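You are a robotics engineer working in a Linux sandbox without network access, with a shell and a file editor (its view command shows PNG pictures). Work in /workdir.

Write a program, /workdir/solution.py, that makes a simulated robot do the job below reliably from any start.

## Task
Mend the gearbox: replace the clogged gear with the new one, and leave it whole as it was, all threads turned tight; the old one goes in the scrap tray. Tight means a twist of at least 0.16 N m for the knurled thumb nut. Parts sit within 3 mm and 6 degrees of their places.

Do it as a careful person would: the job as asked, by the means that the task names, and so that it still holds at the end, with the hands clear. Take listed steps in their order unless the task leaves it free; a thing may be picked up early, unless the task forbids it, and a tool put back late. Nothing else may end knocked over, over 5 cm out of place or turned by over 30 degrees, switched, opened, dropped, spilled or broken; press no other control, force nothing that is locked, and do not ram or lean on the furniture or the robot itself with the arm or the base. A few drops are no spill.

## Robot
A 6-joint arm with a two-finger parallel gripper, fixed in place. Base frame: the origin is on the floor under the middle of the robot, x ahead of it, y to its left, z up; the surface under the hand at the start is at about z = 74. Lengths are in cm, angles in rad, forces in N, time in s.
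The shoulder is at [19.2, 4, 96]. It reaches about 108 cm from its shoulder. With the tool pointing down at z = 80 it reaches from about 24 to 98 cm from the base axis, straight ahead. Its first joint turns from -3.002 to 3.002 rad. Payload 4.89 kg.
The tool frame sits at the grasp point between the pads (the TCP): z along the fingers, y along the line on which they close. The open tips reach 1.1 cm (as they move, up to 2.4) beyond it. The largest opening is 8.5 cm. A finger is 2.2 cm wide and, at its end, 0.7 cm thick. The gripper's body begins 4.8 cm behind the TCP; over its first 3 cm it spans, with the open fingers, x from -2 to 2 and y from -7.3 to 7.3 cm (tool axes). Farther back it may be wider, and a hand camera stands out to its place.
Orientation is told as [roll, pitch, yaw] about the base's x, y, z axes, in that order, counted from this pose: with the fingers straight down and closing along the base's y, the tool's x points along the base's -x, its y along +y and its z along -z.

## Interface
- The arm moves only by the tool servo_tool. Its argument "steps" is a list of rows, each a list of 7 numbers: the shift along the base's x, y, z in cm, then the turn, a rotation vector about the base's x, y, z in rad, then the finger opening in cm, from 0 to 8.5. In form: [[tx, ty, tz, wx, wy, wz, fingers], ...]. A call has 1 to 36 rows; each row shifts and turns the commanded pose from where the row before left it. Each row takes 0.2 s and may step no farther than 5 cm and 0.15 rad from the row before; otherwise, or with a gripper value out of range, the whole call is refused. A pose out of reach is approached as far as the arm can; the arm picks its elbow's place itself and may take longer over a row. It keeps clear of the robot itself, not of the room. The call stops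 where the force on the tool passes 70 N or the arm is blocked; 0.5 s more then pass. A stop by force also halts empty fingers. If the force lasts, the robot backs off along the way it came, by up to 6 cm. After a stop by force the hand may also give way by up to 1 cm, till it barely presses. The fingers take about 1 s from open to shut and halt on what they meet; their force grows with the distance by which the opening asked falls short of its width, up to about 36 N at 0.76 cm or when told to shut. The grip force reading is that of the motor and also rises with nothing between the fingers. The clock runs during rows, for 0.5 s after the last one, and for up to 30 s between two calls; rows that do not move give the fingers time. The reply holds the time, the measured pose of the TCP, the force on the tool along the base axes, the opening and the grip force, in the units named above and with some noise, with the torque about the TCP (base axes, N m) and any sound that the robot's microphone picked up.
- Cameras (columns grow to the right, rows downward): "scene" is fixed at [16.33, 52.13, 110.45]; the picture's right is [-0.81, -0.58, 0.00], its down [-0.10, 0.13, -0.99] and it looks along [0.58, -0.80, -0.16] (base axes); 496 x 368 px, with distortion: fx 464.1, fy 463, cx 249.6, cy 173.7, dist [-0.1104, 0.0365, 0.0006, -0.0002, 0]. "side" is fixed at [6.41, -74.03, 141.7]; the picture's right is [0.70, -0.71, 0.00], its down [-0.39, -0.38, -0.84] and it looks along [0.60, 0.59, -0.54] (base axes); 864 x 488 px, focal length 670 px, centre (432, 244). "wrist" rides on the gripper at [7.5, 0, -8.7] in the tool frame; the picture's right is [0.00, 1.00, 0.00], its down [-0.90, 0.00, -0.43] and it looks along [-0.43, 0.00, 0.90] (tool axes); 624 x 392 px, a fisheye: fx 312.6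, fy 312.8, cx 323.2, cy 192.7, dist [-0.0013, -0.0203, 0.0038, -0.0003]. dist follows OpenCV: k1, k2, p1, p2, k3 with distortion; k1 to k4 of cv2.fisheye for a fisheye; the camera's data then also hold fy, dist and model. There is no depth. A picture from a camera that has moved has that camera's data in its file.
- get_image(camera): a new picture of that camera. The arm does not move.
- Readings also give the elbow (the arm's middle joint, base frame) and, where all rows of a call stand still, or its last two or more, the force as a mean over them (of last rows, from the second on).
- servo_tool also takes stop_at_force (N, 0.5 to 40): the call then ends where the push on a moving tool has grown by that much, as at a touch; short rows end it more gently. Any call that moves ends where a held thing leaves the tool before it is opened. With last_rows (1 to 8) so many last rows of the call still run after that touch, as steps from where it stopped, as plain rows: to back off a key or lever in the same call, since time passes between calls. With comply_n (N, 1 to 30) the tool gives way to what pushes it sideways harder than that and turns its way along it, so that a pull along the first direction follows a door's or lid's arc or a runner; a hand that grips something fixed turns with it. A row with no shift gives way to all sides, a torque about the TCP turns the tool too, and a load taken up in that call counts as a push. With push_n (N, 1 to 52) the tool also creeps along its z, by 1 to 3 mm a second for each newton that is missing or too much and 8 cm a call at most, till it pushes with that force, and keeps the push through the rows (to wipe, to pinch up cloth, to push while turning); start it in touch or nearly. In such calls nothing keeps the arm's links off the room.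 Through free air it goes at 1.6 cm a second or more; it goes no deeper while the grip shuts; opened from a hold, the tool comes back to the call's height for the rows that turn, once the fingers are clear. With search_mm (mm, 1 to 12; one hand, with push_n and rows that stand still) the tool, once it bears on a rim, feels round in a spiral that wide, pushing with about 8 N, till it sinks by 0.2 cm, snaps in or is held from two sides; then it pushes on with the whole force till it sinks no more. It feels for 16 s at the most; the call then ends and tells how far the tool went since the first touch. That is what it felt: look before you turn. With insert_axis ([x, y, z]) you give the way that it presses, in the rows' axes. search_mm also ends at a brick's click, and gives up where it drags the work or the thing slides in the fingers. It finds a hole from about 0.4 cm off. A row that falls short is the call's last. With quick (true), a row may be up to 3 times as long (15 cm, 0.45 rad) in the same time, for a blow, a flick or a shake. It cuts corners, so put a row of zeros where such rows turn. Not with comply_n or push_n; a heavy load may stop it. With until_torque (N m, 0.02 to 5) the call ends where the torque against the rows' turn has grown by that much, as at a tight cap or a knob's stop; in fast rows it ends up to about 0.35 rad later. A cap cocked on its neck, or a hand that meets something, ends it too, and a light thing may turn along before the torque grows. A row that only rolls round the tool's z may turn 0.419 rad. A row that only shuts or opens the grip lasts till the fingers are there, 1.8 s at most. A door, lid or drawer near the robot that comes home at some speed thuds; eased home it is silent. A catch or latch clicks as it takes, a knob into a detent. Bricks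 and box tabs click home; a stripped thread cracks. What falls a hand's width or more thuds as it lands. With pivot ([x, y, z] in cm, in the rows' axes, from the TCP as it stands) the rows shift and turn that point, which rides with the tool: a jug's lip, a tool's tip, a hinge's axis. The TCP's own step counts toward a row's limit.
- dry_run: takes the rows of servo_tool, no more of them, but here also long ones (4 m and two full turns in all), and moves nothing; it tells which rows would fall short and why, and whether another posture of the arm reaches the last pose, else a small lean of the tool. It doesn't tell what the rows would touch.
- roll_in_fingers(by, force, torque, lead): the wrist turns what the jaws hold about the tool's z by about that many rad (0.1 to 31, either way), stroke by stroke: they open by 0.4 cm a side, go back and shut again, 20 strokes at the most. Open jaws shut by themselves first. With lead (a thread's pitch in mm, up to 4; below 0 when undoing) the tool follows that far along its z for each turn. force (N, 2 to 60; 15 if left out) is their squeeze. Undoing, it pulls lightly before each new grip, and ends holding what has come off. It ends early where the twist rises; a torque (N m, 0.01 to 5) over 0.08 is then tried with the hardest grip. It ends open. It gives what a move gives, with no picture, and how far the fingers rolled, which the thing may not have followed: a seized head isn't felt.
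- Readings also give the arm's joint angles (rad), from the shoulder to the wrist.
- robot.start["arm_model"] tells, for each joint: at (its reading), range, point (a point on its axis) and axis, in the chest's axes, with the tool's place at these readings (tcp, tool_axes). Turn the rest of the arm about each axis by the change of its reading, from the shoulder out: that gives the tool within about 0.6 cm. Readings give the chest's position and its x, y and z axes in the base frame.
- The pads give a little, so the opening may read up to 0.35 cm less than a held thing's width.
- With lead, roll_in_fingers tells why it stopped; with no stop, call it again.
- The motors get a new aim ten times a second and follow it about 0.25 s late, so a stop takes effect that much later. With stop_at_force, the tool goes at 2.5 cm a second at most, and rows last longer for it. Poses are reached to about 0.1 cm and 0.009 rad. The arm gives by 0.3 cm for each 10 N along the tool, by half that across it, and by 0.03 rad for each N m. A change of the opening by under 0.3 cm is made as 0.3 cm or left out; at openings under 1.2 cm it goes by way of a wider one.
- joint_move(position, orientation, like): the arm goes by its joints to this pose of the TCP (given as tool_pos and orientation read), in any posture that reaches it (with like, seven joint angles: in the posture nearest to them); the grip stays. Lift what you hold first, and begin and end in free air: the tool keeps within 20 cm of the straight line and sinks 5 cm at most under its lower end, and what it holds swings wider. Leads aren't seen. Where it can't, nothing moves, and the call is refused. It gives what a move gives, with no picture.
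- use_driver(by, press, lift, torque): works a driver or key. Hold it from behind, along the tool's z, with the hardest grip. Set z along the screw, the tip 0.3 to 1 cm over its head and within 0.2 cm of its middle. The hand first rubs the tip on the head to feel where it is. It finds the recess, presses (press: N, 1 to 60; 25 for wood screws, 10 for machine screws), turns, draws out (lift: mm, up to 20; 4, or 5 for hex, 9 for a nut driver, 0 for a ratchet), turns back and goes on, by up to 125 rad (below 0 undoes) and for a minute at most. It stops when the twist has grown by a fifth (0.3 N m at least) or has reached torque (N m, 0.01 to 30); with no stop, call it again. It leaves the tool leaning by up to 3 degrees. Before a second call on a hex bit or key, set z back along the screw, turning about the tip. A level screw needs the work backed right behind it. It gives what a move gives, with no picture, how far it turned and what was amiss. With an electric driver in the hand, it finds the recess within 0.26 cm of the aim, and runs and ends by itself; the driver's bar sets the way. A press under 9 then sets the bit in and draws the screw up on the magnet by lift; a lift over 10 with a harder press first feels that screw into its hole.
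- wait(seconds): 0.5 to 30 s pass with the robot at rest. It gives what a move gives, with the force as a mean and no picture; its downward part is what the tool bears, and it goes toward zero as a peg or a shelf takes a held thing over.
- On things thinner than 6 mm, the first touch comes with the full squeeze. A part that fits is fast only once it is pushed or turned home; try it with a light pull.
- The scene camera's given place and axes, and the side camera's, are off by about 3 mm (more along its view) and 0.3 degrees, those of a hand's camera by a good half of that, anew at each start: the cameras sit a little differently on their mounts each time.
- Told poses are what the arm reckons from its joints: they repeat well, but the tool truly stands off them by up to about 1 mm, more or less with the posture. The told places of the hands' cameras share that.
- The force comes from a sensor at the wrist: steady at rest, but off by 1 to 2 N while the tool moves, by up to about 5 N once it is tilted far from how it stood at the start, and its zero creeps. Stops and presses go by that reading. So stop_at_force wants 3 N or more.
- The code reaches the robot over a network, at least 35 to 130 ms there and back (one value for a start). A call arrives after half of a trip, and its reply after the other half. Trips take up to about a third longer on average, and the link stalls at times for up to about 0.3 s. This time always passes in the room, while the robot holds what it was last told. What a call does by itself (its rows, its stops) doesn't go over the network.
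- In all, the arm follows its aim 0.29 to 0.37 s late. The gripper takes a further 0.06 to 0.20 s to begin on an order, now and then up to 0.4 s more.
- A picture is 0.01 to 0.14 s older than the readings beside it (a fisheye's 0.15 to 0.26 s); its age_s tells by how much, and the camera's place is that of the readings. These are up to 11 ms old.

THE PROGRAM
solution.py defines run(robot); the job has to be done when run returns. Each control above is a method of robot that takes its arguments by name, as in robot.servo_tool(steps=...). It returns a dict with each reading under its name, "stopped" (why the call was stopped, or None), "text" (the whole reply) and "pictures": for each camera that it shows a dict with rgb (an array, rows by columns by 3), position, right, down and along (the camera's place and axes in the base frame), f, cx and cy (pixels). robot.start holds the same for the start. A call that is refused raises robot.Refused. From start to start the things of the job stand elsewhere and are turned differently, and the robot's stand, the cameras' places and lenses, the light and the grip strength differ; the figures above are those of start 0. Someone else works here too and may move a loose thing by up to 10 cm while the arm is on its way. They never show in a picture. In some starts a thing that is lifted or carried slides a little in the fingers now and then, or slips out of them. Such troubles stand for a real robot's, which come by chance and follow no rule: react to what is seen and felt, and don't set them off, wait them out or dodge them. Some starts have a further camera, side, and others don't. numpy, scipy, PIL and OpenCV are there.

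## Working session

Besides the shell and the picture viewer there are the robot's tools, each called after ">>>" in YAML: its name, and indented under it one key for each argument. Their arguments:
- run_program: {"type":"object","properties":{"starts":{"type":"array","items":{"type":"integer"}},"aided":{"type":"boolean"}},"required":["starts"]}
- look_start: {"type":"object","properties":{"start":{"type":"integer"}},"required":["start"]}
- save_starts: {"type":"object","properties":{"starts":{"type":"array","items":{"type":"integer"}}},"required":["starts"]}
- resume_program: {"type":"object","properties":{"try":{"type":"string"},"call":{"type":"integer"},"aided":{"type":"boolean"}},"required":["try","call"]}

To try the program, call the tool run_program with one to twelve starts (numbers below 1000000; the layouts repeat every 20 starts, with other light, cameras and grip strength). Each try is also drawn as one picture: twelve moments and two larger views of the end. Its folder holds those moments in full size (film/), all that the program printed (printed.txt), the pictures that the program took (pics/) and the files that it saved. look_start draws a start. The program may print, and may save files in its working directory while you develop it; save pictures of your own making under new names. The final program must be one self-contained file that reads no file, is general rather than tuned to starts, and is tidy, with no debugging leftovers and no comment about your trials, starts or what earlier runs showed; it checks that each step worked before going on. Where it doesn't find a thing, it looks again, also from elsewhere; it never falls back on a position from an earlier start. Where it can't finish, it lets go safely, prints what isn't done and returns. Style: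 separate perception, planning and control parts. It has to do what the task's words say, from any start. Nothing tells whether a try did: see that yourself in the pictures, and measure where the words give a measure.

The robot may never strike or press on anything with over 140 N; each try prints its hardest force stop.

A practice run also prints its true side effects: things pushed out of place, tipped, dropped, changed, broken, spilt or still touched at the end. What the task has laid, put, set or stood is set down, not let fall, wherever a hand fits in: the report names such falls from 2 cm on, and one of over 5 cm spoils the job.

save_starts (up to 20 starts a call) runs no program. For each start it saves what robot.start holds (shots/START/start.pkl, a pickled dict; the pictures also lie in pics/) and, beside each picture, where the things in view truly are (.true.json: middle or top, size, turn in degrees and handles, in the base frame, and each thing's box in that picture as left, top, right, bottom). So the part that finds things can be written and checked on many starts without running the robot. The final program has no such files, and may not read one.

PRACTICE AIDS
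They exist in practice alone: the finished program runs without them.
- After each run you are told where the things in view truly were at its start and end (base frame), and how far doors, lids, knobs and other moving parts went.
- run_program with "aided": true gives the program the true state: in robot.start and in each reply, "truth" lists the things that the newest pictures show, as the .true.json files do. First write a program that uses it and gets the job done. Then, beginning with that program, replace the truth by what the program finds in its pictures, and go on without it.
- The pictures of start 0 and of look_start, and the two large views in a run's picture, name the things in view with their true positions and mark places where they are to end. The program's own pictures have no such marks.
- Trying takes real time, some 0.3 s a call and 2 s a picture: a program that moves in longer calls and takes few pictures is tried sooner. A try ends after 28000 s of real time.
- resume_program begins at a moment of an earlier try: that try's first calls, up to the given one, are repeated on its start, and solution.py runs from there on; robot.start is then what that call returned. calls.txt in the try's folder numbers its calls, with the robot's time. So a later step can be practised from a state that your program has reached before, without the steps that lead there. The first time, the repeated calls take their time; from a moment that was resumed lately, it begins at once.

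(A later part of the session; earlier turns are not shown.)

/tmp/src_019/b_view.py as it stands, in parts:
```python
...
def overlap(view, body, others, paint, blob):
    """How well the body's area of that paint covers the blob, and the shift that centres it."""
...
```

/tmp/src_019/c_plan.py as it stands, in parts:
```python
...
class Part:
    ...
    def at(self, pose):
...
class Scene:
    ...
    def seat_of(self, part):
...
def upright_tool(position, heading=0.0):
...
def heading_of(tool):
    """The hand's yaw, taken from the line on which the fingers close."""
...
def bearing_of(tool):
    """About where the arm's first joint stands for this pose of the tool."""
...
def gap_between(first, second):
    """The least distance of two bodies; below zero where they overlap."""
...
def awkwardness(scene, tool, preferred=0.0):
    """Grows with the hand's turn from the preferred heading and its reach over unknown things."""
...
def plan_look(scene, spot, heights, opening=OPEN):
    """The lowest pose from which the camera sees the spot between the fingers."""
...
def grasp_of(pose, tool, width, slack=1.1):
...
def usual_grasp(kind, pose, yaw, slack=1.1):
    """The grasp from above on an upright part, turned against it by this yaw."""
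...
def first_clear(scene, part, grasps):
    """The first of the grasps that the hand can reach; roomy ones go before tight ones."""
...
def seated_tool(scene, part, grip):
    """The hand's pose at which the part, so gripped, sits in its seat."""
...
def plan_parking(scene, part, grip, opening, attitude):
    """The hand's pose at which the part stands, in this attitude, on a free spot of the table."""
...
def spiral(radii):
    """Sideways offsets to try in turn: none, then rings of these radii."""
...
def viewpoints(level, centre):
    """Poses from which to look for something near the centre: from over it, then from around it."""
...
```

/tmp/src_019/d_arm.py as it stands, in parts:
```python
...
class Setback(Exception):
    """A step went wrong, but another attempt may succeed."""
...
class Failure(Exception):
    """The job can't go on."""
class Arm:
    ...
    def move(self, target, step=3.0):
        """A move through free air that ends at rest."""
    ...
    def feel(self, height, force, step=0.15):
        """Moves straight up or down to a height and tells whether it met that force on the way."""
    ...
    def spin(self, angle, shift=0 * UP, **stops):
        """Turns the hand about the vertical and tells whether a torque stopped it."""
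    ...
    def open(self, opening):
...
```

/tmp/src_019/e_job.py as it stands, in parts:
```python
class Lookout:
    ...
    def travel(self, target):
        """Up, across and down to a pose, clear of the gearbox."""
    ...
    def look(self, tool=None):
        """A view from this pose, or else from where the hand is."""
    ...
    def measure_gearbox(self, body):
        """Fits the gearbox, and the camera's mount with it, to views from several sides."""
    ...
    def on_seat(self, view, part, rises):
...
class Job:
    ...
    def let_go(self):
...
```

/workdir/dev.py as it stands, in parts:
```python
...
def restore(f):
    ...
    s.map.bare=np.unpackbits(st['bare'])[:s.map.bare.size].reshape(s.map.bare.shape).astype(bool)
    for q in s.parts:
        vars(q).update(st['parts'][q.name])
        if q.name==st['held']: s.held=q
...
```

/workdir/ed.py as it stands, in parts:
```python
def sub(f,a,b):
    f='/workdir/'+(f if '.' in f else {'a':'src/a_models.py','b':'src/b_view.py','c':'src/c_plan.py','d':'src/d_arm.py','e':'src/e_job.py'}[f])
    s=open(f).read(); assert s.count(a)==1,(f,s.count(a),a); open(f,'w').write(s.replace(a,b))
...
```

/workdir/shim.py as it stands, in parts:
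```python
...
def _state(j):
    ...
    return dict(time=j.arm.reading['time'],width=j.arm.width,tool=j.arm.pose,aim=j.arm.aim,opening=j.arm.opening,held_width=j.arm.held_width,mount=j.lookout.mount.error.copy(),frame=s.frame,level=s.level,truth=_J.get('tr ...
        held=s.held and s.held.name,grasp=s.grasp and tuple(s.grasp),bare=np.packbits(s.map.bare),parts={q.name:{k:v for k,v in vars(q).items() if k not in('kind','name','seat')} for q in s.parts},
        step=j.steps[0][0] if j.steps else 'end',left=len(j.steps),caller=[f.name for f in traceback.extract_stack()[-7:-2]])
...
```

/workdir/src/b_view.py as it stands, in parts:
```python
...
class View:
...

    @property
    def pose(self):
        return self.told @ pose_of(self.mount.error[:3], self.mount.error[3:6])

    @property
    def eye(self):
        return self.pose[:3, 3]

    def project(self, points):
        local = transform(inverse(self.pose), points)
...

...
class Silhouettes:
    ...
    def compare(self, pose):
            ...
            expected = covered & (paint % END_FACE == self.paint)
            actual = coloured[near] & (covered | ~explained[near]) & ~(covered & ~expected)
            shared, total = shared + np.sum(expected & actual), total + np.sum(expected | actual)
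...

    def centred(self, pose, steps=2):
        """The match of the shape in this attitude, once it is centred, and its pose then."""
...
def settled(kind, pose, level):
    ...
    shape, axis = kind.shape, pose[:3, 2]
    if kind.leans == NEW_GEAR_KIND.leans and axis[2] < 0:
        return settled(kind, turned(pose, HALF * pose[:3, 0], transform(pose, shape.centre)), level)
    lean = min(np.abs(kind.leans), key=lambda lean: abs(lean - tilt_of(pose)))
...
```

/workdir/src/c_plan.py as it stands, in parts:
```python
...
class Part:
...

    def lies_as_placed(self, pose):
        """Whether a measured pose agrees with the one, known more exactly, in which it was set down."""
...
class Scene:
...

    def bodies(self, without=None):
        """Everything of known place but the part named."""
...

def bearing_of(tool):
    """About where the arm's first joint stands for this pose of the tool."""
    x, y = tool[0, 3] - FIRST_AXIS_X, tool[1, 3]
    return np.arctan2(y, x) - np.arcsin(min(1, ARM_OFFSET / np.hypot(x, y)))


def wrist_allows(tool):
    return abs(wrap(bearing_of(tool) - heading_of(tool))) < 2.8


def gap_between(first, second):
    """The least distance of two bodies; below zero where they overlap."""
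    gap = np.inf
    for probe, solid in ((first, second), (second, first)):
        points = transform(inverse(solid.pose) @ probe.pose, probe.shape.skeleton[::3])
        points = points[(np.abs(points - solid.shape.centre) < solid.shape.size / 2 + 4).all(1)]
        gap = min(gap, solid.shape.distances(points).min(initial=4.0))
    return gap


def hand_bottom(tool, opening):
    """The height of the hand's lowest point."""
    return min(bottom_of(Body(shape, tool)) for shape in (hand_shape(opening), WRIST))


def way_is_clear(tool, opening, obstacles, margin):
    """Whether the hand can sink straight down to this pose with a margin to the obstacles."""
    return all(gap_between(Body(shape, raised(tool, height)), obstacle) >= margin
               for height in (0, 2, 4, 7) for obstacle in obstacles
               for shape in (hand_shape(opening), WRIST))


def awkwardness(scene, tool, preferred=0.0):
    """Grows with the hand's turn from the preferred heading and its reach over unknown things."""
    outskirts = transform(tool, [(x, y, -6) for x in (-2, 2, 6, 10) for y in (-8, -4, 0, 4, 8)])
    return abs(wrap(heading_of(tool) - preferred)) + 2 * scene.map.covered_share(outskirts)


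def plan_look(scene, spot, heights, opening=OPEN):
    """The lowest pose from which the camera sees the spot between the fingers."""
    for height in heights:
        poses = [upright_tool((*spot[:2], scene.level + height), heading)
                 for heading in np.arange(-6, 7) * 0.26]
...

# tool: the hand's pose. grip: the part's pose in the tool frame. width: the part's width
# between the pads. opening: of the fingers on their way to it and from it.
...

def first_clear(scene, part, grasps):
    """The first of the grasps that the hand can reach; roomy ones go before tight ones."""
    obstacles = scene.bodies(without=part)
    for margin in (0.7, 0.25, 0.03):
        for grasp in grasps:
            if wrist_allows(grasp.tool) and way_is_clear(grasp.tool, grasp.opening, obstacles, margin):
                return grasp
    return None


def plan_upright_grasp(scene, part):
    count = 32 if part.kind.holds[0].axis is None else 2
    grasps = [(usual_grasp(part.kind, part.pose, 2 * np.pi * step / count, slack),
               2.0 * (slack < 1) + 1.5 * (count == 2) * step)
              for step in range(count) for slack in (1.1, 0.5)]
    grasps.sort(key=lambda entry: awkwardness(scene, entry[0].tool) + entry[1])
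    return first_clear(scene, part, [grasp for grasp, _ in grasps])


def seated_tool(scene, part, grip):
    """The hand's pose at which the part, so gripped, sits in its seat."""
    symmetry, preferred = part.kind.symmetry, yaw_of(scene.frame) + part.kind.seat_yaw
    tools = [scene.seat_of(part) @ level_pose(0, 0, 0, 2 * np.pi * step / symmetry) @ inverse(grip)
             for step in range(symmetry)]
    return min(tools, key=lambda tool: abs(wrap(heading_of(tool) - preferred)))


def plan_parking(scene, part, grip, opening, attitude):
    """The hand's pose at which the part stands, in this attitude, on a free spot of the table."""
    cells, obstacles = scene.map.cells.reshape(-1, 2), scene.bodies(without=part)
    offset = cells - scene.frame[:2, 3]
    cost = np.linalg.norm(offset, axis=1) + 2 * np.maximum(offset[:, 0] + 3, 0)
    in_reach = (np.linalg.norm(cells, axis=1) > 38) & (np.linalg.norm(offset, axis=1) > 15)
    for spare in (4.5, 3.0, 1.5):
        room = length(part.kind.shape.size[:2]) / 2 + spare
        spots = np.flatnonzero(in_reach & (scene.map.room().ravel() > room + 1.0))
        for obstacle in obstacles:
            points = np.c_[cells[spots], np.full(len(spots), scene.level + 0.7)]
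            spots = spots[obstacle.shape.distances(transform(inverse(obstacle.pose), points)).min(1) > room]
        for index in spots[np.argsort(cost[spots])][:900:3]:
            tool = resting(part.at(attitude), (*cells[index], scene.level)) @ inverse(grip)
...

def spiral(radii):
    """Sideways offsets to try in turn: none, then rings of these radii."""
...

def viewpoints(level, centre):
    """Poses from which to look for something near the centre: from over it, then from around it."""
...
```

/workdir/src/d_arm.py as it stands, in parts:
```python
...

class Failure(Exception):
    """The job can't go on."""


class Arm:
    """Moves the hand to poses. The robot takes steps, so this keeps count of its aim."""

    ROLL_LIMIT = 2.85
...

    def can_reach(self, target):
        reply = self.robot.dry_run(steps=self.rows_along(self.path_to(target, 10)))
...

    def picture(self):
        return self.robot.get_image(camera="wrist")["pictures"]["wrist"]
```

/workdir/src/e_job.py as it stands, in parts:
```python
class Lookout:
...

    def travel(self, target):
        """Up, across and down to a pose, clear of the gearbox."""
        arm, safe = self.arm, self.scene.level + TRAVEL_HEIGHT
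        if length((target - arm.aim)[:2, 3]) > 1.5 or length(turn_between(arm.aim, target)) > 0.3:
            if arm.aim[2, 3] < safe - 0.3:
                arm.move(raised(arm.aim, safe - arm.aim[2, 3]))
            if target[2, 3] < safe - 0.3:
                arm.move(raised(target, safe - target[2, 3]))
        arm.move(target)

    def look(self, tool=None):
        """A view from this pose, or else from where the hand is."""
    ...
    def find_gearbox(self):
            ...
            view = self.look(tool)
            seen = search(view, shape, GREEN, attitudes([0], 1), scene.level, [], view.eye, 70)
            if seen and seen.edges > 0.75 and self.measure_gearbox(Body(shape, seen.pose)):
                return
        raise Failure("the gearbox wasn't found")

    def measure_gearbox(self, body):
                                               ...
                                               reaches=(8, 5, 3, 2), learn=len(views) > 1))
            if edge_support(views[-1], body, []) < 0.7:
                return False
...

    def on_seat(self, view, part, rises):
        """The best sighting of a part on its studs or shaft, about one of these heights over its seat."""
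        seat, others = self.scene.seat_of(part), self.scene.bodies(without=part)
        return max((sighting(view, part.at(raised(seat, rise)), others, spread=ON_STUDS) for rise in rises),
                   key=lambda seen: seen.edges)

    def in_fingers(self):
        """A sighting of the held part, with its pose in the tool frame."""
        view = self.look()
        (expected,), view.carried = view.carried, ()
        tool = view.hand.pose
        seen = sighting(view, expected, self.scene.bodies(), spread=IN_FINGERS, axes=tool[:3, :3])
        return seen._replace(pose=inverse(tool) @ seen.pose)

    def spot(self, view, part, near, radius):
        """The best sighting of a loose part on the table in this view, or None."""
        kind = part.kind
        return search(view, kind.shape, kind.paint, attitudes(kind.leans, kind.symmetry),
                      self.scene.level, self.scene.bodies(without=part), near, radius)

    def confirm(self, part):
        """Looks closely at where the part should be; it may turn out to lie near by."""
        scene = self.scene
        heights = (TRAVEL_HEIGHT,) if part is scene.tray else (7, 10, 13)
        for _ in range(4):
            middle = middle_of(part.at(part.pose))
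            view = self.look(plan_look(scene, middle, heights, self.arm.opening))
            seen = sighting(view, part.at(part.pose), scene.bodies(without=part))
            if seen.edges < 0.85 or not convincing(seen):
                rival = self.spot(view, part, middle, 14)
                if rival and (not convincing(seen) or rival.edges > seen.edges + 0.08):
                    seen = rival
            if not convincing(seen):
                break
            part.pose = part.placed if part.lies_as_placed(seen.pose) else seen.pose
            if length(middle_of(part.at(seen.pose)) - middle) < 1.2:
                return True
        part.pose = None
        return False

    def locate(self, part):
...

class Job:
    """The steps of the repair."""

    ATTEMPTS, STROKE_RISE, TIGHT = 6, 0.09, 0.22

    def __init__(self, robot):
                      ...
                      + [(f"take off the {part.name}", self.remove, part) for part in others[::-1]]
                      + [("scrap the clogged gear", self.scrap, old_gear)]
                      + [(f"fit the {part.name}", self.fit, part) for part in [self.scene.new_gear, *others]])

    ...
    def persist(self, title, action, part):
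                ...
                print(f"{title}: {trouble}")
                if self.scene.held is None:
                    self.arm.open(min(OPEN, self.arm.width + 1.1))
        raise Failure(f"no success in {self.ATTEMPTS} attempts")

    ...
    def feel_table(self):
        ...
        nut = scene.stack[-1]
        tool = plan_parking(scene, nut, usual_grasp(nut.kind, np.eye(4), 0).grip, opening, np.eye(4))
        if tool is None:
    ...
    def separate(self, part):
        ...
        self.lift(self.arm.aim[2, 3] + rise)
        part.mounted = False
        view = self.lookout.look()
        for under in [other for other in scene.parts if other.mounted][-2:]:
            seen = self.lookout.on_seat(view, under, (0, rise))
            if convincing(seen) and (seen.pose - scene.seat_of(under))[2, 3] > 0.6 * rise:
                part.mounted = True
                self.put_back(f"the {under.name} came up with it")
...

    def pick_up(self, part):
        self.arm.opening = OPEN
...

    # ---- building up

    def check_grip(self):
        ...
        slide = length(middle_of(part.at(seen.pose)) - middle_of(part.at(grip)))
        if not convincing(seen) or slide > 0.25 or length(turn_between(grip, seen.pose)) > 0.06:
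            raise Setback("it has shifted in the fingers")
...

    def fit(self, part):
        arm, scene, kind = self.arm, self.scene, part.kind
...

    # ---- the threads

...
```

```bash
cd /workdir && cat > /tmp/e2.py <<'E'
import sys; sys.path.insert(0,'/workdir')
from ed import *
sub('b','''    if kind.leans == NEW_GEAR_KIND.leans and axis[2] < 0:
''','''    if HALF not in kind.leans and axis[2] < -0.5:  # such a part is the same upside down
''')
sub('c','''    def lies_as_placed(self, pose):''','''    @property
    def middle(self):
        return middle_of(self.at(self.pose))

    @property
    def upright(self):
        return tilt_of(self.pose) < 0.03

    def lies_as_placed(self, pose):''')
sub('c','''    def bodies(self, without=None):''','''    def is_parked(self, part):
        """Whether a loose part stands upright on the table, out of the way of the work."""
        return (part.upright and abs(part.pose[2, 3] - self.level) < 0.3
                and length((part.pose - self.frame)[:2, 3]) > 13)

    def is_in_tray(self, part):
        x, y, z = transform(inverse(self.tray.pose), part.middle)
        return abs(x) < 3.7 and abs(y) < 4.7 and z < 2.2

    def bodies(self, without=None):''')
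between('c','def bearing_of(tool):','def gap_between','''def bearing_of(tool):
    """About where the arm's first joint stands for this pose of the tool."""
    x, y, _ = transform(tool, (0, 0, -WRIST_DEPTH)) - (FIRST_AXIS_X, 0, 0)
    return np.arctan2(y, x) - np.arcsin(min(1, ARM_OFFSET / np.hypot(x, y)))


def arm_allows(tool):
    """Whether the pose lies well inside the arm's reach and the range of its last joint."""
    reach = length(transform(tool, (0, 0, -WRIST_DEPTH))[:2])
    return 32 < reach < 92 and abs(wrap(bearing_of(tool) - heading_of(tool))) < 2.8


def arm_bodies(tool, opening):
    """The hand and the arm's last joints at this pose of the tool."""
    side = level_pose(0, 0, 0, bearing_of(tool))[:3, 1]
    link = WRIST_LINK * unit(np.cross(side, tool[:3, 2]))
    joints = transform(tool, (0, 0, -WRIST_DEPTH)) + np.array([0 * link, link, link - ARM_OFFSET * side])
    return [Body(hand_shape(opening), tool), Body(WRIST, tool)] + [Body(JOINT, pose_of(at)) for at in joints]


''')
between('c','def gap_between','def awkwardness','''def gap_between(first, second):
    """The least distance of two bodies, up to 4 cm; below zero where they overlap."""
    gap = 4.0
    if 2 * length(middle_of(first) - middle_of(second)) < length(first.shape.size) + length(second.shape.size) + 8:
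        for probe, solid in ((first, second), (second, first)):
            points = transform(inverse(solid.pose) @ probe.pose, probe.shape.skeleton[::3])
            points = points[(np.abs(points - solid.shape.centre) < solid.shape.size / 2 + 4).all(1)]
            gap = solid.shape.distances(points).min(initial=gap)
    return gap


def over_table(scene, tool, width):
    """Whether the hand, shut to this width, stays off the table."""
    return (bottom_of(Body(hand_shape(width), tool)) > scene.level + 0.08
            and bottom_of(Body(WRIST, tool)) > scene.level + 1.0)


def over_skyline(scene, body):
    """Whether the body stays over whatever may stand beyond the open table."""
    points = transform(body.pose, body.shape.skeleton[::9])
    skyline = scene.map.skyline[scene.map.under(points)]
    return (points[:, 2] > scene.level + skyline + np.minimum(skyline, 1.5) + (body.shape is JOINT)).all()


def way_is_clear(scene, tool, opening, obstacles, margin):
    """Whether the hand can sink straight down to this pose with a margin to the obstacles."""
    return (arm_allows(tool) and all(over_skyline(scene, body) for body in arm_bodies(tool, opening))
            and all(gap_between(body, obstacle) >= margin for height in (0, 2, 4, 7)
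                    for body in arm_bodies(raised(tool, height), opening) for obstacle in obstacles))


''')
between('c','def plan_look','# tool: the hand','''def plan_look(scene, spot, heights, preferred=0.0):
    """The lowest pose from which the camera sees the spot between the open fingers, or None."""
    for height in heights:
        poses = [upright_tool(spot + height * UP, preferred + turn) for turn in np.arange(-4, 5) * 0.26]
        for tool in sorted(poses, key=lambda pose: awkwardness(scene, pose, preferred)):
            if way_is_clear(scene, tool, OPEN, scene.bodies(), 1.0):
                return tool
    return None


''')
between('c','def first_clear','def seated_tool','''def first_clear(scene, part, grasps):
    """The first of the grasps that the hand can reach; roomy ones go before tight ones."""
    obstacles = scene.bodies(without=part)
    for margin in (0.7, 0.25, 0.03):
        for grasp in grasps:
            if way_is_clear(scene, grasp.tool, grasp.opening, obstacles, margin):
                return grasp
    return None


def plan_upright_grasp(scene, part):
    count = 32 if part.kind.holds[0].axis is None else 2
    grasps = [(usual_grasp(part.kind, part.pose, 2 * np.pi * step / count, slack),
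               2.0 * (slack < 1) + 1.5 * (count == 2) * step)
              for step in range(count) for slack in (1.1, 0.5)]
    grasps.sort(key=lambda entry: awkwardness(scene, entry[0].tool) + entry[1])
    return first_clear(scene, part, [grasp for grasp, _ in grasps])


def closing_lines(pose, hold):
    """The directions, not far from level, in which the fingers can close on a hold."""
    if hold.axis is not None:
        return [side * pose[:3, hold.axis] for side in (-1, 1) if abs(pose[2, hold.axis]) < 0.72]
    level = unit(np.cross(UP, pose[:3, 2]) + 1e-9 * pose[:3, 0])
    lines = [Rotation.from_rotvec(step * np.pi / 8 * pose[:3, 2]).apply(level) for step in range(16)]
    return [line for line in lines if abs(line[2]) < 0.3]


def free_grasps(scene, part):
    """All grasps of a part as it lies that stay off the table, each with its cost."""
    found = []
    for rank, hold in enumerate(part.kind.holds):
        for line in closing_lines(part.pose, hold):
            down = unit(line[2] * line - UP)
            steepest = pose_of(transform(part.pose, hold.point))
            steepest[:3, :3] = np.array([np.cross(line, down), line, down]).T
            for pitch, across, bite in product(np.arange(-4, 5) * np.pi / 12, (0, -0.5, 0.5, -0.9, 0.9),
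                                               (0.7, 0.45, 0.2)):
                tool = steepest @ pose_of(turn=(0, pitch, 0)) @ pose_of((across, 0, bite - tip_reach(hold.width)))
                if over_table(scene, tool, hold.width):
                    cost = (0.1 * rank + 0.5 * pitch ** 2 + 0.8 * across ** 2 - 1.5 * bite + abs(line[2])
                            + 0.1 * abs(heading_of(tool)))
                    found.append((cost, grasp_of(part.pose, tool, hold.width)))
    return found


def touches_only_hold(part, grasp):
    hand = hand_shape(round(grasp.width + 0.4, 2))
    return all(gap_between(Body(hand, raised(grasp.tool, height)), part.at(part.pose)) > 0.08
               for height in (0, 0.7, 1.5))


def reachable(scene, part, plans):
    """Of plans (cost, grasp, ...) for a part, those whose grasp the hand can reach, best first."""
    obstacles, plans = scene.bodies(without=part), sorted(plans, key=score_of)
    for margin, slack in ((0.5, 1.1), (0.1, 0.6)):
        for _, grasp, *rest in plans[:1500]:
            grasp = grasp._replace(opening=round(grasp.width + slack, 2))
            if touches_only_hold(part, grasp) and way_is_clear(scene, grasp.tool, grasp.opening, obstacles, margin):
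                yield grasp, *rest


def turnings(scene, part):
    """Plans (cost, grasp, attitude) to take a part and set it down upright, or nearer to that."""
    tilt, plans = tilt_of(part.pose), []
    for cost, grasp in free_grasps(scene, part):
        line = grasp.tool[:3, 1]
        upturned = tilt > 2.8
        for axis in (line, -line) if upturned else (unit(np.cross(part.pose[:3, 2], UP) + 1e-9),):
            start = turned(part.pose, turn_between(pose_of(), upended(part.pose))) if upturned else part.pose
            for landing in [landing for landing in part.kind.landings if landing == 0 or landing < tilt - 0.3]:
                attitude = turned(start, ((HALF if upturned else tilt) - landing) * axis)
                tool = resting(part.at(attitude), (0, 0, scene.level)) @ inverse(grasp.grip)
                lean = HALF - tilt_of(tool)
                if lean < 1.35 and over_table(scene, tool, grasp.width):
                    plans.append((cost + landing + 0.5 * lean ** 2, grasp, attitude))
    return plans


def upended(pose):
    """The least turn that brings a pose's z straight down."""
    return pose_of(turn=(HALF - tilt_of(pose)) * unit(np.cross(UP, pose[:3, 2]) + 1e-9))


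''')
between('c','def plan_parking','def spiral','''def plan_parking(scene, part, grasp, attitude, headings=(0,), distance=15):
    """The hand's pose at which the part rests in this attitude on a free spot of the table, with
    the hand at the first of the headings that is possible; or None."""
    cells, obstacles = scene.map.cells.reshape(-1, 2), scene.bodies(without=part)
    offset = cells - scene.frame[:2, 3]
    cost = np.linalg.norm(offset, axis=1) + 2 * np.maximum(offset[:, 0] + 3, 0)
    in_reach = (np.linalg.norm(cells, axis=1) > 23 + distance) & (np.linalg.norm(offset, axis=1) > distance)
    for spare in (4.5, 3.0, 1.5):
        room = length(part.kind.shape.size[:2]) / 2 + spare
        spots = np.flatnonzero(in_reach & (scene.map.room().ravel() > room + 1.0))
        for obstacle in obstacles:
            points = np.c_[cells[spots], np.full(len(spots), scene.level + 0.7)]
            spots = spots[obstacle.shape.distances(transform(inverse(obstacle.pose), points)).min(1) > room]
        for heading, index in product(headings, spots[np.argsort(cost[spots])][:2000:10]):
            pose = turned(attitude, (heading - heading_of(attitude @ inverse(grasp.grip))) * UP)
            tool = resting(part.at(pose), (*cells[index], scene.level)) @ inverse(grasp.grip)
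            if way_is_clear(scene, tool, grasp.opening, obstacles, 1.0):
                return tool
    return None


''')
between('c','def viewpoints',None,'''def viewpoints(scene, centre):
    """Poses from which to look for something near the centre: from over it, then from around it."""
    for height, radius, count in ((20, 0, 1), (22, 11, 5), (33, 24, 6)):
        for angle in 1 + np.arange(count) * 2 * np.pi / count:
            spot = np.array([*centre[:2], scene.level]) + radius * np.array([np.cos(angle), np.sin(angle), 0])
            spot[:2] *= np.clip(length(spot[:2]), 40, 84) / length(spot[:2])
            tool = plan_look(scene, spot, (height, 33))
            if tool is not None:
                yield tool
''')
E
python3 /tmp/e2.py; cat > t1.py <<'E'
from dev import *
import json
GB=joined([Body(FRAME,np.eye(4))]+[Body(k.shape,pose_of(p)) for n,k,p in STACK])
def search(v,shape,paint,att,level,o,near,r):
    seen=[seen_on_table(v,shape,paint,att,level,o,p) for p in suspects(v,shape,paint,o,level) if length(p[:2]-near)<r]
    return max(filter(None,seen),key=merit,default=None)
for i in range(20):
    v=PV(pickle.load(open(f'shots/{i}/start.pkl','rb'))['pictures']['wrist']); T={}
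    for f in glob.glob(f'/workdir/shots/{i}/pics/*.true.json'):
        for t in json.load(open(f))['things']: T[t['name']]=np.array(t.get('centre',t.get('top')) or [0,0,0])[:2]
    t0=time.time(); near=np.array([60,-15.])
    g=search(v,GB,GREEN,attitudes([0],1),74,[],near,100); t1=time.time(); o=[Body(GB,g.pose)] if g else []
    tr=search(v,TRAY,RED,attitudes([0],2),74,o,near,100); t2=time.time(); o+=[Body(TRAY,tr.pose)] if tr else []
    n=search(v,NEW_GEAR,BRASS,attitudes([0,QUARTER],ROUND),74,o,near,40); t3=time.time()
    f=lambda s,t:'   none' if s is None else f'{(s.pose[:2,3]-t).round(1)} y{yaw_of(s.pose):.2f} t{tilt_of(s.pose):.1f} e{s.edges:.2f} c{s.colour:.2f}'
    print(i,f(g,T['gear cover']),'|',f(tr,T['gear cover']+(6,-30)),'|',f(n,T['new gear']),np.round([t1-t0,t2-t1,t3-t2],1))
E
python3 t1.py
```

```text
0    none | [-0.6  0.4] y0.01 t0.0 e0.84 c0.87 | [-0.3 -0.8] y-2.88 t1.6 e0.96 c0.85 [0.1 2.9 0.1]
1    none | [-0.6 -1. ] y0.01 t0.0 e0.92 c0.79 |    none [0.  2.9 0. ]
2 [0.2 0.4] y0.00 t0.0 e0.96 c0.84 | [0.8 0.2] y-0.02 t0.0 e0.91 c1.00 | [0.5 0.6] y0.00 t0.0 e0.86 c0.89 [11.   2.1  0.2]
3 [0.3 0.2] y-0.00 t0.0 e0.98 c0.80 | [0.2 1.3] y3.10 t0.0 e0.81 c0.87 | [0.1 0.1] y0.00 t0.0 e0.93 c0.85 [3.5 2.7 0.2]
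4    none | [0.4 0.8] y0.04 t0.0 e0.76 c0.90 |    none [0.  3.8 0. ]
5 [0.  0.2] y0.00 t0.0 e0.95 c0.80 | [-0.3  0.3] y-0.01 t0.0 e0.88 c0.93 | [ 0.1 -0. ] y-0.00 t0.0 e0.95 c0.89 [7.2 2.2 0.1]
6 [-0.1  2.2] y3.14 t0.0 e0.72 c0.49 | [0.3 0.6] y0.05 t0.0 e0.90 c0.95 | [-0.1  0. ] y0.00 t0.0 e0.94 c0.94 [10.3  1.7  0.3]
7 [-0.3  0.2] y-0.00 t0.0 e0.98 c0.83 | [-0.7  0.4] y3.13 t0.0 e0.95 c0.89 | [-0.2  0.1] y0.00 t0.0 e0.95 c0.91 [4.6 1.6 0.2]
8 [-0.2  0.1] y-0.01 t0.0 e0.94 c0.77 | [-0.1  0.8] y0.03 t0.0 e0.86 c0.95 | [-0.1  0.1] y-0.00 t0.0 e0.96 c0.94 [7.9 1.8 0.1]
9 [-0.2  0.1] y-0.00 t0.0 e0.96 c0.80 | [-0.2  0.7] y0.00 t0.0 e0.80 c0.98 | [-0.1  0. ] y0.00 t0.0 e0.93 c0.96 [9.4 2.3 0.3]
10 [-0.3  2.5] y-3.13 t0.0 e0.70 c0.54 | [-0.5  1.1] y-0.03 t0.0 e0.88 c0.89 |    none [10.6  1.3  0. ]
11 [-0.2  1.9] y3.14 t0.0 e0.65 c0.48 | [-0.1 -1.1] y3.07 t0.0 e0.88 c0.94 | [-0.1 -0.3] y0.00 t0.0 e0.93 c0.92 [8.  2.1 0.3]
12 [0.2 2. ] y-3.14 t0.0 e0.63 c0.48 | [0.6 0.3] y0.05 t0.0 e0.81 c0.97 | [20.1 28. ] y-2.78 t1.6 e0.79 c0.33 [9.6 2.5 0.3]
13 [-0.2  0.2] y-0.00 t0.0 e0.96 c0.85 | [-0.5  1.4] y3.10 t0.0 e0.85 c0.89 | [-0.2  0.2] y0.00 t0.0 e0.93 c0.89 [6.6 1.8 0.5]
14 [0.1 0.3] y-0.00 t0.0 e0.97 c0.82 | [-0.4  0.9] y-0.00 t0.0 e0.91 c0.96 | [-0.9  0.4] y1.93 t1.6 e0.90 c0.84 [9.2 1.5 0.4]
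15 [-0.  -0.3] y-0.00 t0.0 e0.96 c0.81 | [ 0.3 -0.2] y0.00 t0.0 e0.84 c0.98 | [-1.1  0. ] y1.67 t1.6 e0.85 c0.82 [8.8 2.  0.2]
16 [-0.2  0.2] y-0.00 t0.0 e0.94 c0.65 | [-0.6  0.7] y0.00 t0.0 e0.94 c0.95 | [-0.1  0.2] y0.00 t0.0 e0.92 c0.93 [7.7 1.4 0.3]
17 [-0.3  0.2] y-0.00 t0.0 e0.98 c0.82 | [-0.2  0.8] y-3.10 t0.0 e0.84 c0.91 | [-0.3  0.1] y0.00 t0.0 e0.96 c0.91 [9.3 3.4 0.1]
18 [0.1 2.4] y3.14 t0.0 e0.80 c0.49 | [0.3 0.6] y-0.01 t0.0 e0.92 c0.93 | [-0.8  0.5] y1.77 t1.6 e0.89 c0.63 [7.9 1.2 0.1]
19    none | [0.1 0.2] y-0.03 t0.0 e0.81 c0.94 | [-0.1  0.1] y0.00 t0.0 e0.96 c0.88 [3.5 2.1 0.1]
```

```bash
cd /workdir && python3 - <<'E'
from ed import *
sub('b','actual = coloured[near] & (covered | ~explained[near]) & ~(covered & ~expected)','actual = coloured[near] & np.where(covered, paint != BORE, ~explained[near])')
sub('b','def centred(self, pose, steps=2):','def centred(self, pose, steps=3):')
E
python3 t1.py
```

```text
0    none | [-0.6  0.3] y-0.00 t0.0 e0.83 c0.86 | [-0.6  0.6] y0.26 t1.6 e0.96 c0.85 [0.1 3.  0.1]
1    none | [1.  0.4] y2.90 t0.0 e0.86 c0.91 |    none [0.  3.1 0. ]
2 [0.2 0.4] y0.00 t0.0 e0.96 c0.84 | [0.7 0.2] y-0.02 t0.0 e0.92 c1.00 | [0.5 0.6] y0.00 t0.0 e0.86 c0.89 [13.5  2.2  0.2]
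3 [0.3 0.2] y-0.00 t0.0 e0.98 c0.80 | [0.2 1.2] y3.09 t0.0 e0.82 c0.87 | [0.1 0.2] y0.00 t0.0 e0.93 c0.86 [3.7 2.7 0.2]
4    none | [0.4 0.8] y0.05 t0.0 e0.76 c0.90 |    none [0.  3.3 0. ]
5 [0.  0.2] y-0.00 t0.0 e0.95 c0.82 | [-0.3  0.3] y-0.01 t0.0 e0.89 c0.93 | [0.1 0. ] y-0.00 t0.0 e0.95 c0.89 [7.8 2.8 0.2]
6 [-0.1  0.1] y-0.00 t0.0 e0.97 c0.82 | [0.2 0.6] y0.02 t0.0 e0.88 c0.95 | [-0.1  0. ] y0.00 t0.0 e0.94 c0.94 [4.  1.2 0.2]
7 [-0.3  0.2] y-0.00 t0.0 e0.98 c0.83 | [-0.7  0.4] y3.13 t0.0 e0.95 c0.89 | [-0.2  0.1] y0.00 t0.0 e0.95 c0.91 [4.6 1.7 0.2]
8 [-0.2  0.1] y-0.00 t0.0 e0.94 c0.76 | [-0.1  0.8] y0.03 t0.0 e0.86 c0.95 | [-0.1  0.1] y-0.00 t0.0 e0.96 c0.94 [4.  1.8 0.1]
9 [-0.2  0.1] y-0.00 t0.0 e0.96 c0.80 | [-0.2  0.7] y-0.00 t0.0 e0.80 c0.98 | [-0.1  0. ] y0.00 t0.0 e0.93 c0.96 [6.9 2.3 0.3]
10 [-0.2  0.5] y0.00 t0.0 e0.95 c0.75 | [-0.5  1.1] y-0.03 t0.0 e0.88 c0.89 |    none [3.8 1.3 0. ]
11 [-0.1 -0.1] y0.00 t0.0 e0.96 c0.76 | [-0.1 -1.1] y-0.07 t0.0 e0.89 c0.94 | [-0.1 -0.3] y0.00 t0.0 e0.93 c0.92 [4.1 2.4 0.2]
12 [ 0.2 -0.1] y-0.00 t0.0 e0.94 c0.81 | [0.8 0.3] y-3.11 t0.0 e0.81 c0.96 | [20.8 29.5] y-0.50 t1.6 e0.71 c0.44 [5.8 2.8 0.2]
13 [-0.2  0.2] y-0.00 t0.0 e0.96 c0.85 | [-0.1 -0.5] y-0.06 t0.0 e0.89 c0.94 | [-0.7  0.9] y0.58 t1.6 e0.88 c0.92 [7.9 2.2 0.8]
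14 [0.1 0.3] y-0.00 t0.0 e0.97 c0.82 | [-0.4  0.9] y-0.00 t0.0 e0.91 c0.96 | [-0.9  0.5] y1.92 t1.6 e0.85 c0.83 [8.9 1.5 0.5]
15 [-0.  -0.3] y-0.00 t0.0 e0.96 c0.81 | [ 0.2 -0.2] y0.02 t0.0 e0.83 c0.98 | [-1. -0.] y1.67 t1.6 e0.85 c0.82 [5.5 2.2 0.3]
16 [-0.2  0.2] y-0.00 t0.0 e0.94 c0.65 | [-0.6  0.7] y0.00 t0.0 e0.94 c0.95 | [-0.1  0.2] y0.00 t0.0 e0.93 c0.93 [7.2 1.5 0.4]
17 [-0.3  0.2] y-0.00 t0.0 e0.98 c0.82 | [-0.2  1.4] y0.00 t0.0 e0.85 c0.90 | [-0.3  0.1] y0.00 t0.0 e0.96 c0.91 [7.3 3.2 0.1]
18 [0.1 0.3] y0.00 t0.0 e0.97 c0.77 | [0.3 0.6] y-0.01 t0.0 e0.93 c0.93 | [0.6 0.8] y-1.34 t1.6 e0.90 c0.62 [3.9 1.3 0.1]
19    none | [0.1 1.1] y-0.03 t0.0 e0.85 c0.88 | [-0.1  0.1] y0.00 t0.0 e0.96 c0.88 [3.5 2.1 0.1]
```

```bash
cd /workdir && grep -h "on_seat new gear\|on_seat first thumb\|on_seat second" runs/019_start[12]/printed.txt | cut -c1-220; cat > /tmp/e3.py <<'E'
import sys; sys.path.insert(0,'/workdir')
from ed import *
sub('c','''def viewpoints(scene, centre):''','''def crossing_height(scene, start, target):
    """The height of the TCP at which the hand, with what it holds, can cross between two poses."""
    height = TRAVEL_HEIGHT
    if scene.held and min(map(tilt_of, (scene.grasp.grip, start, target))) < 3.0:
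        height += max(0, 0.85 * length(scene.held.kind.shape.size) - 3)
    skyline = scene.map.skyline[scene.map.under(np.linspace(start[:3, 3], target[:3, 3], 30))].max()
    return scene.level + max(height, min(skyline + 10, scene.map.TALLEST + 4))


def viewpoints(scene, centre):''')
sub('d','''class Failure(Exception):
    """The job can't go on."""
''','''class Failure(Exception):
    """The job can't go on."""


class Missing(Failure):
    """A thing can't be found."""
''')
between('d','    def can_reach','    def picture','')
between('e','    def travel(self, target):','    def look(','''    def travel(self, target):
        """Up, across and down to a pose, clear of everything on the table."""
        arm, safe = self.arm, crossing_height(self.scene, self.arm.aim, target)
        if length((target - arm.aim)[:2, 3]) > 1.5 or length(turn_between(arm.aim, target)) > 0.3:
            if arm.aim[2, 3] < safe - 0.3:
                arm.move(raised(arm.aim, safe - arm.aim[2, 3]))
            if target[2, 3] < safe - 0.3:
                arm.move(raised(target, safe - target[2, 3]))
        arm.move(target)

''')
sub('e','''        if tool is not None:
            self.travel(tool)
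        hand =''','''        if tool is not None:
            if scene.held is None:
                arm.opening = OPEN
            self.travel(tool)
        hand =''')
sub('e','''            seen = search(view, shape, GREEN, attitudes([0], 1), scene.level, [], view.eye, 70)
            if seen and seen.edges > 0.75 and self.measure_gearbox(Body(shape, seen.pose)):
                return
        raise Failure("the gearbox wasn't found")''','''            for point in suspects(view, shape, GREEN, [], scene.level):
                seen = seen_on_table(view, shape, GREEN, attitudes([0], 1), scene.level, [], point)
                if seen and seen.edges > 0.8 and self.measure_gearbox(Body(shape, seen.pose)):
                    return
        raise Missing("the gearbox wasn't found")''')
sub('e','edge_support(views[-1], body, [])','edge_support(views[-1:], body, [])')
between('e','    def on_seat(','class Job:','''    def on_seat(self, view, part, rises):
        """The best sighting of a part on its studs or shaft, about one of these heights over its seat."""
        seat, others = self.scene.seat_of(part), self.scene.bodies(without=part)
        return max((sighting([view], part.at(raised(seat, rise)), others, spread=ON_STUDS) for rise in rises),
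                   key=lambda seen: seen.edges)

    def over_seat(self, part):
        """Looks for the part anywhere on its studs or shaft; gives the sighting and if it is seated."""
        scene, kind, seat = self.scene, part.kind, self.scene.seat_of(part)
        view = self.look(upright_tool((*seat[:2, 3], scene.level + TRAVEL_HEIGHT), yaw_of(seat) + kind.seat_yaw))
        seen = self.on_seat(view, part, np.arange(0, kind.entry - part.seat[2, 3] + 0.3, 0.7))
        return seen, (seen.pose - seat)[2, 3] < (0.7 if kind is NUT_KIND else 0.4)

    def in_fingers(self):
        """A sighting of the held part, with its pose in the tool frame."""
        view = self.look()
        (expected,), view.carried = view.carried, ()
        tool = view.hand.pose
        seen = sighting([view], expected, self.scene.bodies(), spread=IN_FINGERS, axes=tool[:3, :3])
        return seen._replace(pose=inverse(tool) @ seen.pose)

    def leads(self, view, part, near, radius):
        """The points within the radius at which the view may show the part, the nearest first."""
        scene = self.scene
        points = suspects(view, part.kind.shape, part.kind.paint, scene.bodies(without=part), scene.level)
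        return sorted((point for point in points if length((point - near)[:2]) < radius
                       and scene.map.skyline[scene.map.under(point)] < 5),
                      key=lambda point: length(point - near))

    def spot(self, view, part, near, radius):
        """The best sighting of the part standing upright on the table within the radius, or None."""
        kind, scene = part.kind, self.scene
        seen = [seen_on_table(view, kind.shape, kind.paint, attitudes([0], kind.symmetry), scene.level,
                              scene.bodies(without=part), point)
                for point in self.leads(view, part, near, radius)[:5]]
        return max(filter(None, seen), key=merit, default=None)

    def close_view(self, part, point, heading=0.0):
        """A view of a point where the part may lie, or None if the hand can't get there."""
        heights = (TRAVEL_HEIGHT - 1, 22, 32) if part is self.scene.tray else (6, 9, 12, 16, 22)
        tool = plan_look(self.scene, point, heights, heading)
        return None if tool is None else self.look(tool)

    def confirm(self, part):
        """Looks closely at where the part should be; it may turn out to stand near by."""
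        for _ in range(4):
            middle = part.middle
            view = self.close_view(part, middle)
            if view is None:
                return False
            seen = sighting([view], part.at(part.pose), self.scene.bodies(without=part))
            if seen.edges < 0.85 or not convincing(seen):
                rival = self.spot(view, part, middle, 14)
                if rival and (not convincing(seen) or rival.edges > seen.edges + 0.08):
                    seen = rival
            if not convincing(seen) or seen.edges < 0.72:
                return False
            part.pose = part.placed if part.lies_as_placed(seen.pose) else seen.pose
            if length(part.middle - middle) < 1.2:
                return True
        return False

    def inspect(self, part, point):
        """Looks at a point from three sides and tells whether the part lies there, in whatever way."""
        first = self.close_view(part, point)
        leads = self.leads(first, part, point, 7) if first else []
        if not leads:
            return False
        views = [first, *filter(None, [self.close_view(part, leads[0], heading) for heading in (-1.7, 1.7)])]
        seen = seen_anyhow(views, part.kind, self.scene.level, self.scene.bodies(without=part), leads[0])
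        part.pose = seen.pose if seen else None
        return seen is not None

    def locate(self, part):
        """Finds a loose part: where it should be, back on its seat, or anywhere round that place."""
        scene = self.scene
        if part.pose is not None:
            part.last_place = part.middle
            if self.confirm(part):
                return
        part.pose = None
        if part.seat is not None and length((part.last_place - scene.seat_of(part)[:3, 3])[:2]) < 3:
            seen, seated = self.over_seat(part)
            if seen.edges > 0.75 and seated:
                part.mounted = True
                raise Setback("it lies on its seat")
            if seen.edges > 0.75:
                part.pose = seen.pose
                return
        for _ in range(2):
            tried = []
            for tool in viewpoints(scene, part.last_place):
                leads = [point for point in self.leads(self.look(tool), part, part.last_place, 60)
                         if all(length((point - other)[:2]) > 2.5 for other in tried)]
                for point in leads[:3]:
                    tried.append(point)
                    if self.inspect(part, point):
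                        return
        raise Missing(f"the {part.name} wasn't found")


''')
sub('e','ATTEMPTS, STROKE_RISE, TIGHT = 6,','ATTEMPTS, STROKE_RISE, TIGHT = 8,')
sub('e','''                      + [("scrap the clogged gear", self.scrap, old_gear)]
                      + [(f"fit the {part.name}", self.fit, part) for part in [self.scene.new_gear, *others]])''',
'''                      + [("scrap the clogged gear", self.try_to_scrap, old_gear)]
                      + [(f"fit the {part.name}", self.fit, part) for part in [self.scene.new_gear, *others]]
                      + [("see that the clogged gear is in the tray", self.scrap, old_gear)])''')
sub('e','''                if self.scene.held is None:
                    self.arm.open(min(OPEN, self.arm.width + 1.1))
        raise''','''                if self.scene.held is None or self.scene.held.mounted:
                    self.scene.held = None
                    self.arm.open(min(OPEN, self.arm.width + 1.1))
        raise''')
sub('e','''        tool = plan_parking(scene, nut, usual_grasp(nut.kind, np.eye(4), 0).grip, opening, np.eye(4))''',
'''        tool = plan_parking(scene, nut, usual_grasp(nut.kind, np.eye(4), 0), np.eye(4))''')
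sub('e','''        part.mounted = False
        view = self.lookout.look()
''','''        part.mounted = False
        if part.kind is WHEEL_KIND:
            for angle in (0.2, -0.4, 0.2):
                self.arm.spin(angle)
        view = self.lookout.look()
''')
between('e','    def pick_up(self, part):','    # ---- building up','''    def take(self, part, grasp):
        """Grips a loose part and lifts it; one that lies on the gearbox is lifted over the studs."""
        scene = self.scene
        self.close_on(part, grasp)
        on_gearbox = length((part.middle - scene.frame[:3, 3])[:2]) < 9
        rise = scene.level + STUD_TOP + 0.6 - bottom_of(part.at(part.pose)) if on_gearbox else 0
        self.lift(self.arm.height + max(rise, 1.0))
        part.pose = None

    def take_by_plan(self, part, plans):
        """Takes a loose part by the best of the plans, or else just as it lies; gives its next attitude."""
        as_it_lies = [(cost, grasp, part.pose) for cost, grasp in free_grasps(self.scene, part)]
        for options in (plans, as_it_lies):
            for grasp, attitude in reachable(self.scene, part, options):
                self.take(part, grasp)
                return attitude
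        raise Failure(f"the fingers can't get at the {part.name}")

    def turn_over(self, part):
        """Turns a part upright, or a step nearer to that, on a roomy spot of the table."""
        arm, scene = self.arm, self.scene
        attitude = self.take_by_plan(part, turnings(scene, part))
        if abs((attitude @ inverse(scene.grasp.grip))[2, 1]) < 0.1:
            scene.grasp = scene.grasp._replace(opening=OPEN)
        sideways = bearing_of(upright_tool(scene.frame[:3, 3])) + np.array([2, -2, 1, -1, 3, -3, 0]) * np.pi / 4
        self.set_down(plan_parking(scene, part, scene.grasp, attitude, sideways, distance=22))
        arm.move(arm.aim @ pose_of((0, 0, -4)), step=1.0)
        part.last_place, part.pose = part.middle, None

    def pick_up(self, part):
        """Takes a loose part in the usual grasp, after standing it upright if need be."""
        for _ in range(7):
            self.lookout.locate(part)
            grasp = plan_upright_grasp(self.scene, part) if part.upright else None
            if grasp is not None:
                return self.take(part, grasp)
            self.turn_over(part)
        raise Failure(f"the {part.name} can't be stood upright")

    def set_down(self, tool):
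        """Lowers the held part till it is felt to rest, near this pose of the hand, and lets go."""
        arm, part = self.arm, self.scene.held
        if tool is None:
            raise Failure("there is no free spot on the table")
        self.travel(raised(tool, 3.5))
        if not (arm.feel(tool[2, 3] + 0.8, 4, step=0.4) or arm.feel(tool[2, 3] - 2.0, 3.5)):
            raise Setback("nothing was felt under it")
        part.pose = part.placed = shifted(tool, (*(arm.pose - tool)[:2, 3], 0)) @ self.scene.grasp.grip
        self.let_go()

    def park(self):
        """Sets the held part on a free spot of the table, the same way up as it was taken."""
        scene, grasp = self.scene, self.scene.grasp
        self.set_down(plan_parking(scene, scene.held, grasp, grasp.tool @ grasp.grip, (0, -QUARTER, QUARTER)))

    def remove(self, part):
        if part.mounted:
            self.take_off(part)
        if self.scene.held:
            self.park()
        self.lookout.locate(part)
        while not self.scene.is_parked(part):
            self.pick_up(part)
            self.park()
            self.lookout.locate(part)

    def try_to_scrap(self, part):
        """A clogged gear that has got lost doesn't hold up the repair; it is sought again at the end."""
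        try:
            self.scrap(part)
        except Missing as trouble:
            if part.mounted or self.scene.held:
                raise
            print(f"For now, {trouble}.")

    def scrap(self, part):
        scene, locate = self.scene, self.lookout.locate
        if part.mounted:
            self.take_off(part)
        for _ in range(4):
            locate(scene.tray)
            if scene.held:
                tool = upright_tool(0 * UP, wrap(yaw_of(scene.tray.pose), HALF))
                floor = transform(scene.tray.pose, (0, 0, TRAY_FLOOR))
                self.set_down(resting(part.at(tool @ scene.grasp.grip), floor) @ inverse(scene.grasp.grip))
            else:
                locate(part)
                if scene.is_in_tray(part):
                    return
                self.take_by_plan(part, [])
        raise Setback("it isn't in the tray")

''')
between('e','    def fit(self, part):','    # ---- the threads','''    def insert(self, part):
        """Brings the held part onto its studs or shaft; if it won't go, a little to each side is tried."""
        arm, kind = self.arm, part.kind
        tool = seated_tool(self.scene, part, self.scene.grasp.grip)
        above = raised(tool, kind.entry - part.seat[2, 3] + 1.2)
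        for offset in spiral((0.15, 0.3)):
            self.travel(shifted(above, offset))
            self.check_grip()
            if (self.start_thread if kind is NUT_KIND else self.press_home)(shifted(tool, offset)):
                part.mounted = True
                return
            arm.feel(above[2, 3], 15, step=0.4)
        raise Setback("it didn't go on")

    def fit(self, part):
        scene = self.scene
        if not part.mounted:
            if scene.held:
                self.park()
            self.pick_up(part)
            self.insert(part)
        elif part.kind is NUT_KIND:
            self.close_on(part, usual_grasp(part.kind, scene.seat_of(part), 0))
        if part.kind is NUT_KIND:
            self.tighten()
        self.let_go()
        self.check_seat(part)

    def check_seat(self, part):
        arm, scene = self.arm, self.scene
        arm.move(raised(arm.aim, scene.level + TRAVEL_HEIGHT - arm.aim[2, 3]))
        seen, seated = self.lookout.over_seat(part)
        if seen.edges < 0.5 or not seated:
            part.mounted, part.last_place = False, scene.seat_of(part)[:3, 3]
            raise Setback("it isn't seated")

''')
sub('e','slide > 0.25 or','slide > 0.22 or')
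# shim
sub('shim.py',"bare=np.packbits(s.map.bare),","bare=np.packbits(s.map.bare),ever=np.packbits(s.map.ever_bare),")
sub('shim.py',"    for q in s.parts:\n        vars(q)","    s.map.ever_bare=np.unpackbits(st['ever'])[:s.map.bare.size].reshape(s.map.bare.shape).astype(bool); s.map.skyline=s.map.bound_heights()\n    for q in s.parts:\n        vars(q)")
sub('dev.py',"    for q in s.parts:\n        vars(q)","    s.map.ever_bare=np.unpackbits(st['ever'])[:s.map.bare.size].reshape(s.map.bare.shape).astype(bool); s.map.skyline=s.map.bound_heights()\n    for q in s.parts:\n        vars(q)")
E
python3 /tmp/e3.py
```

```text
   p27 on_seat new gear: d [-0.006 -0.031  0.101] w [ 0.003 -0.003 -0.   ] e 0.85 c 0.77 [([58.0, -10.0, 80.5], -73.0, 0)]
   p42 on_seat first thumb nut: d [0.008 0.041 0.048] w [ 0.002 -0.001 -0.   ] e 0.95 c 0.02 [([43.1, -11.5, 75.2], -102.0, 0), ([62.2, -10.0, 85.2], 6.0, 0)]
   p45 on_seat second thumb nut: d [0.022 0.045 0.017] w [ 0.     0.001 -0.   ] e 0.91 c 0.12 [([53.8, -10.0, 85.2], 6.0, 0), ([62.2, -10.0, 85.2], 6.0, 0)]
   p24 on_seat new gear: d [ 0.014 -0.064  0.187] w [ 0.004 -0.004  0.   ] e 0.94 c 0.75 [([63.0, -10.0, 80.5], 150.0, 0)]
   p39 on_seat first thumb nut: d [-0.003  0.034  0.106] w [ 0.001 -0.002  0.   ] e 0.93 c 0.06 [([53.4, -21.5, 75.2], -104.0, 0), ([67.2, -10.0, 85.2], 0.0, 0)]
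   p42 on_seat second thumb nut: d [-0.024  0.049  0.096] w [ 0.001 -0.002  0.   ] e 0.93 c 0.66 [([58.8, -10.0, 85.2], 3.0, 0), ([67.2, -10.0, 85.2], 0.0, 0)]
```

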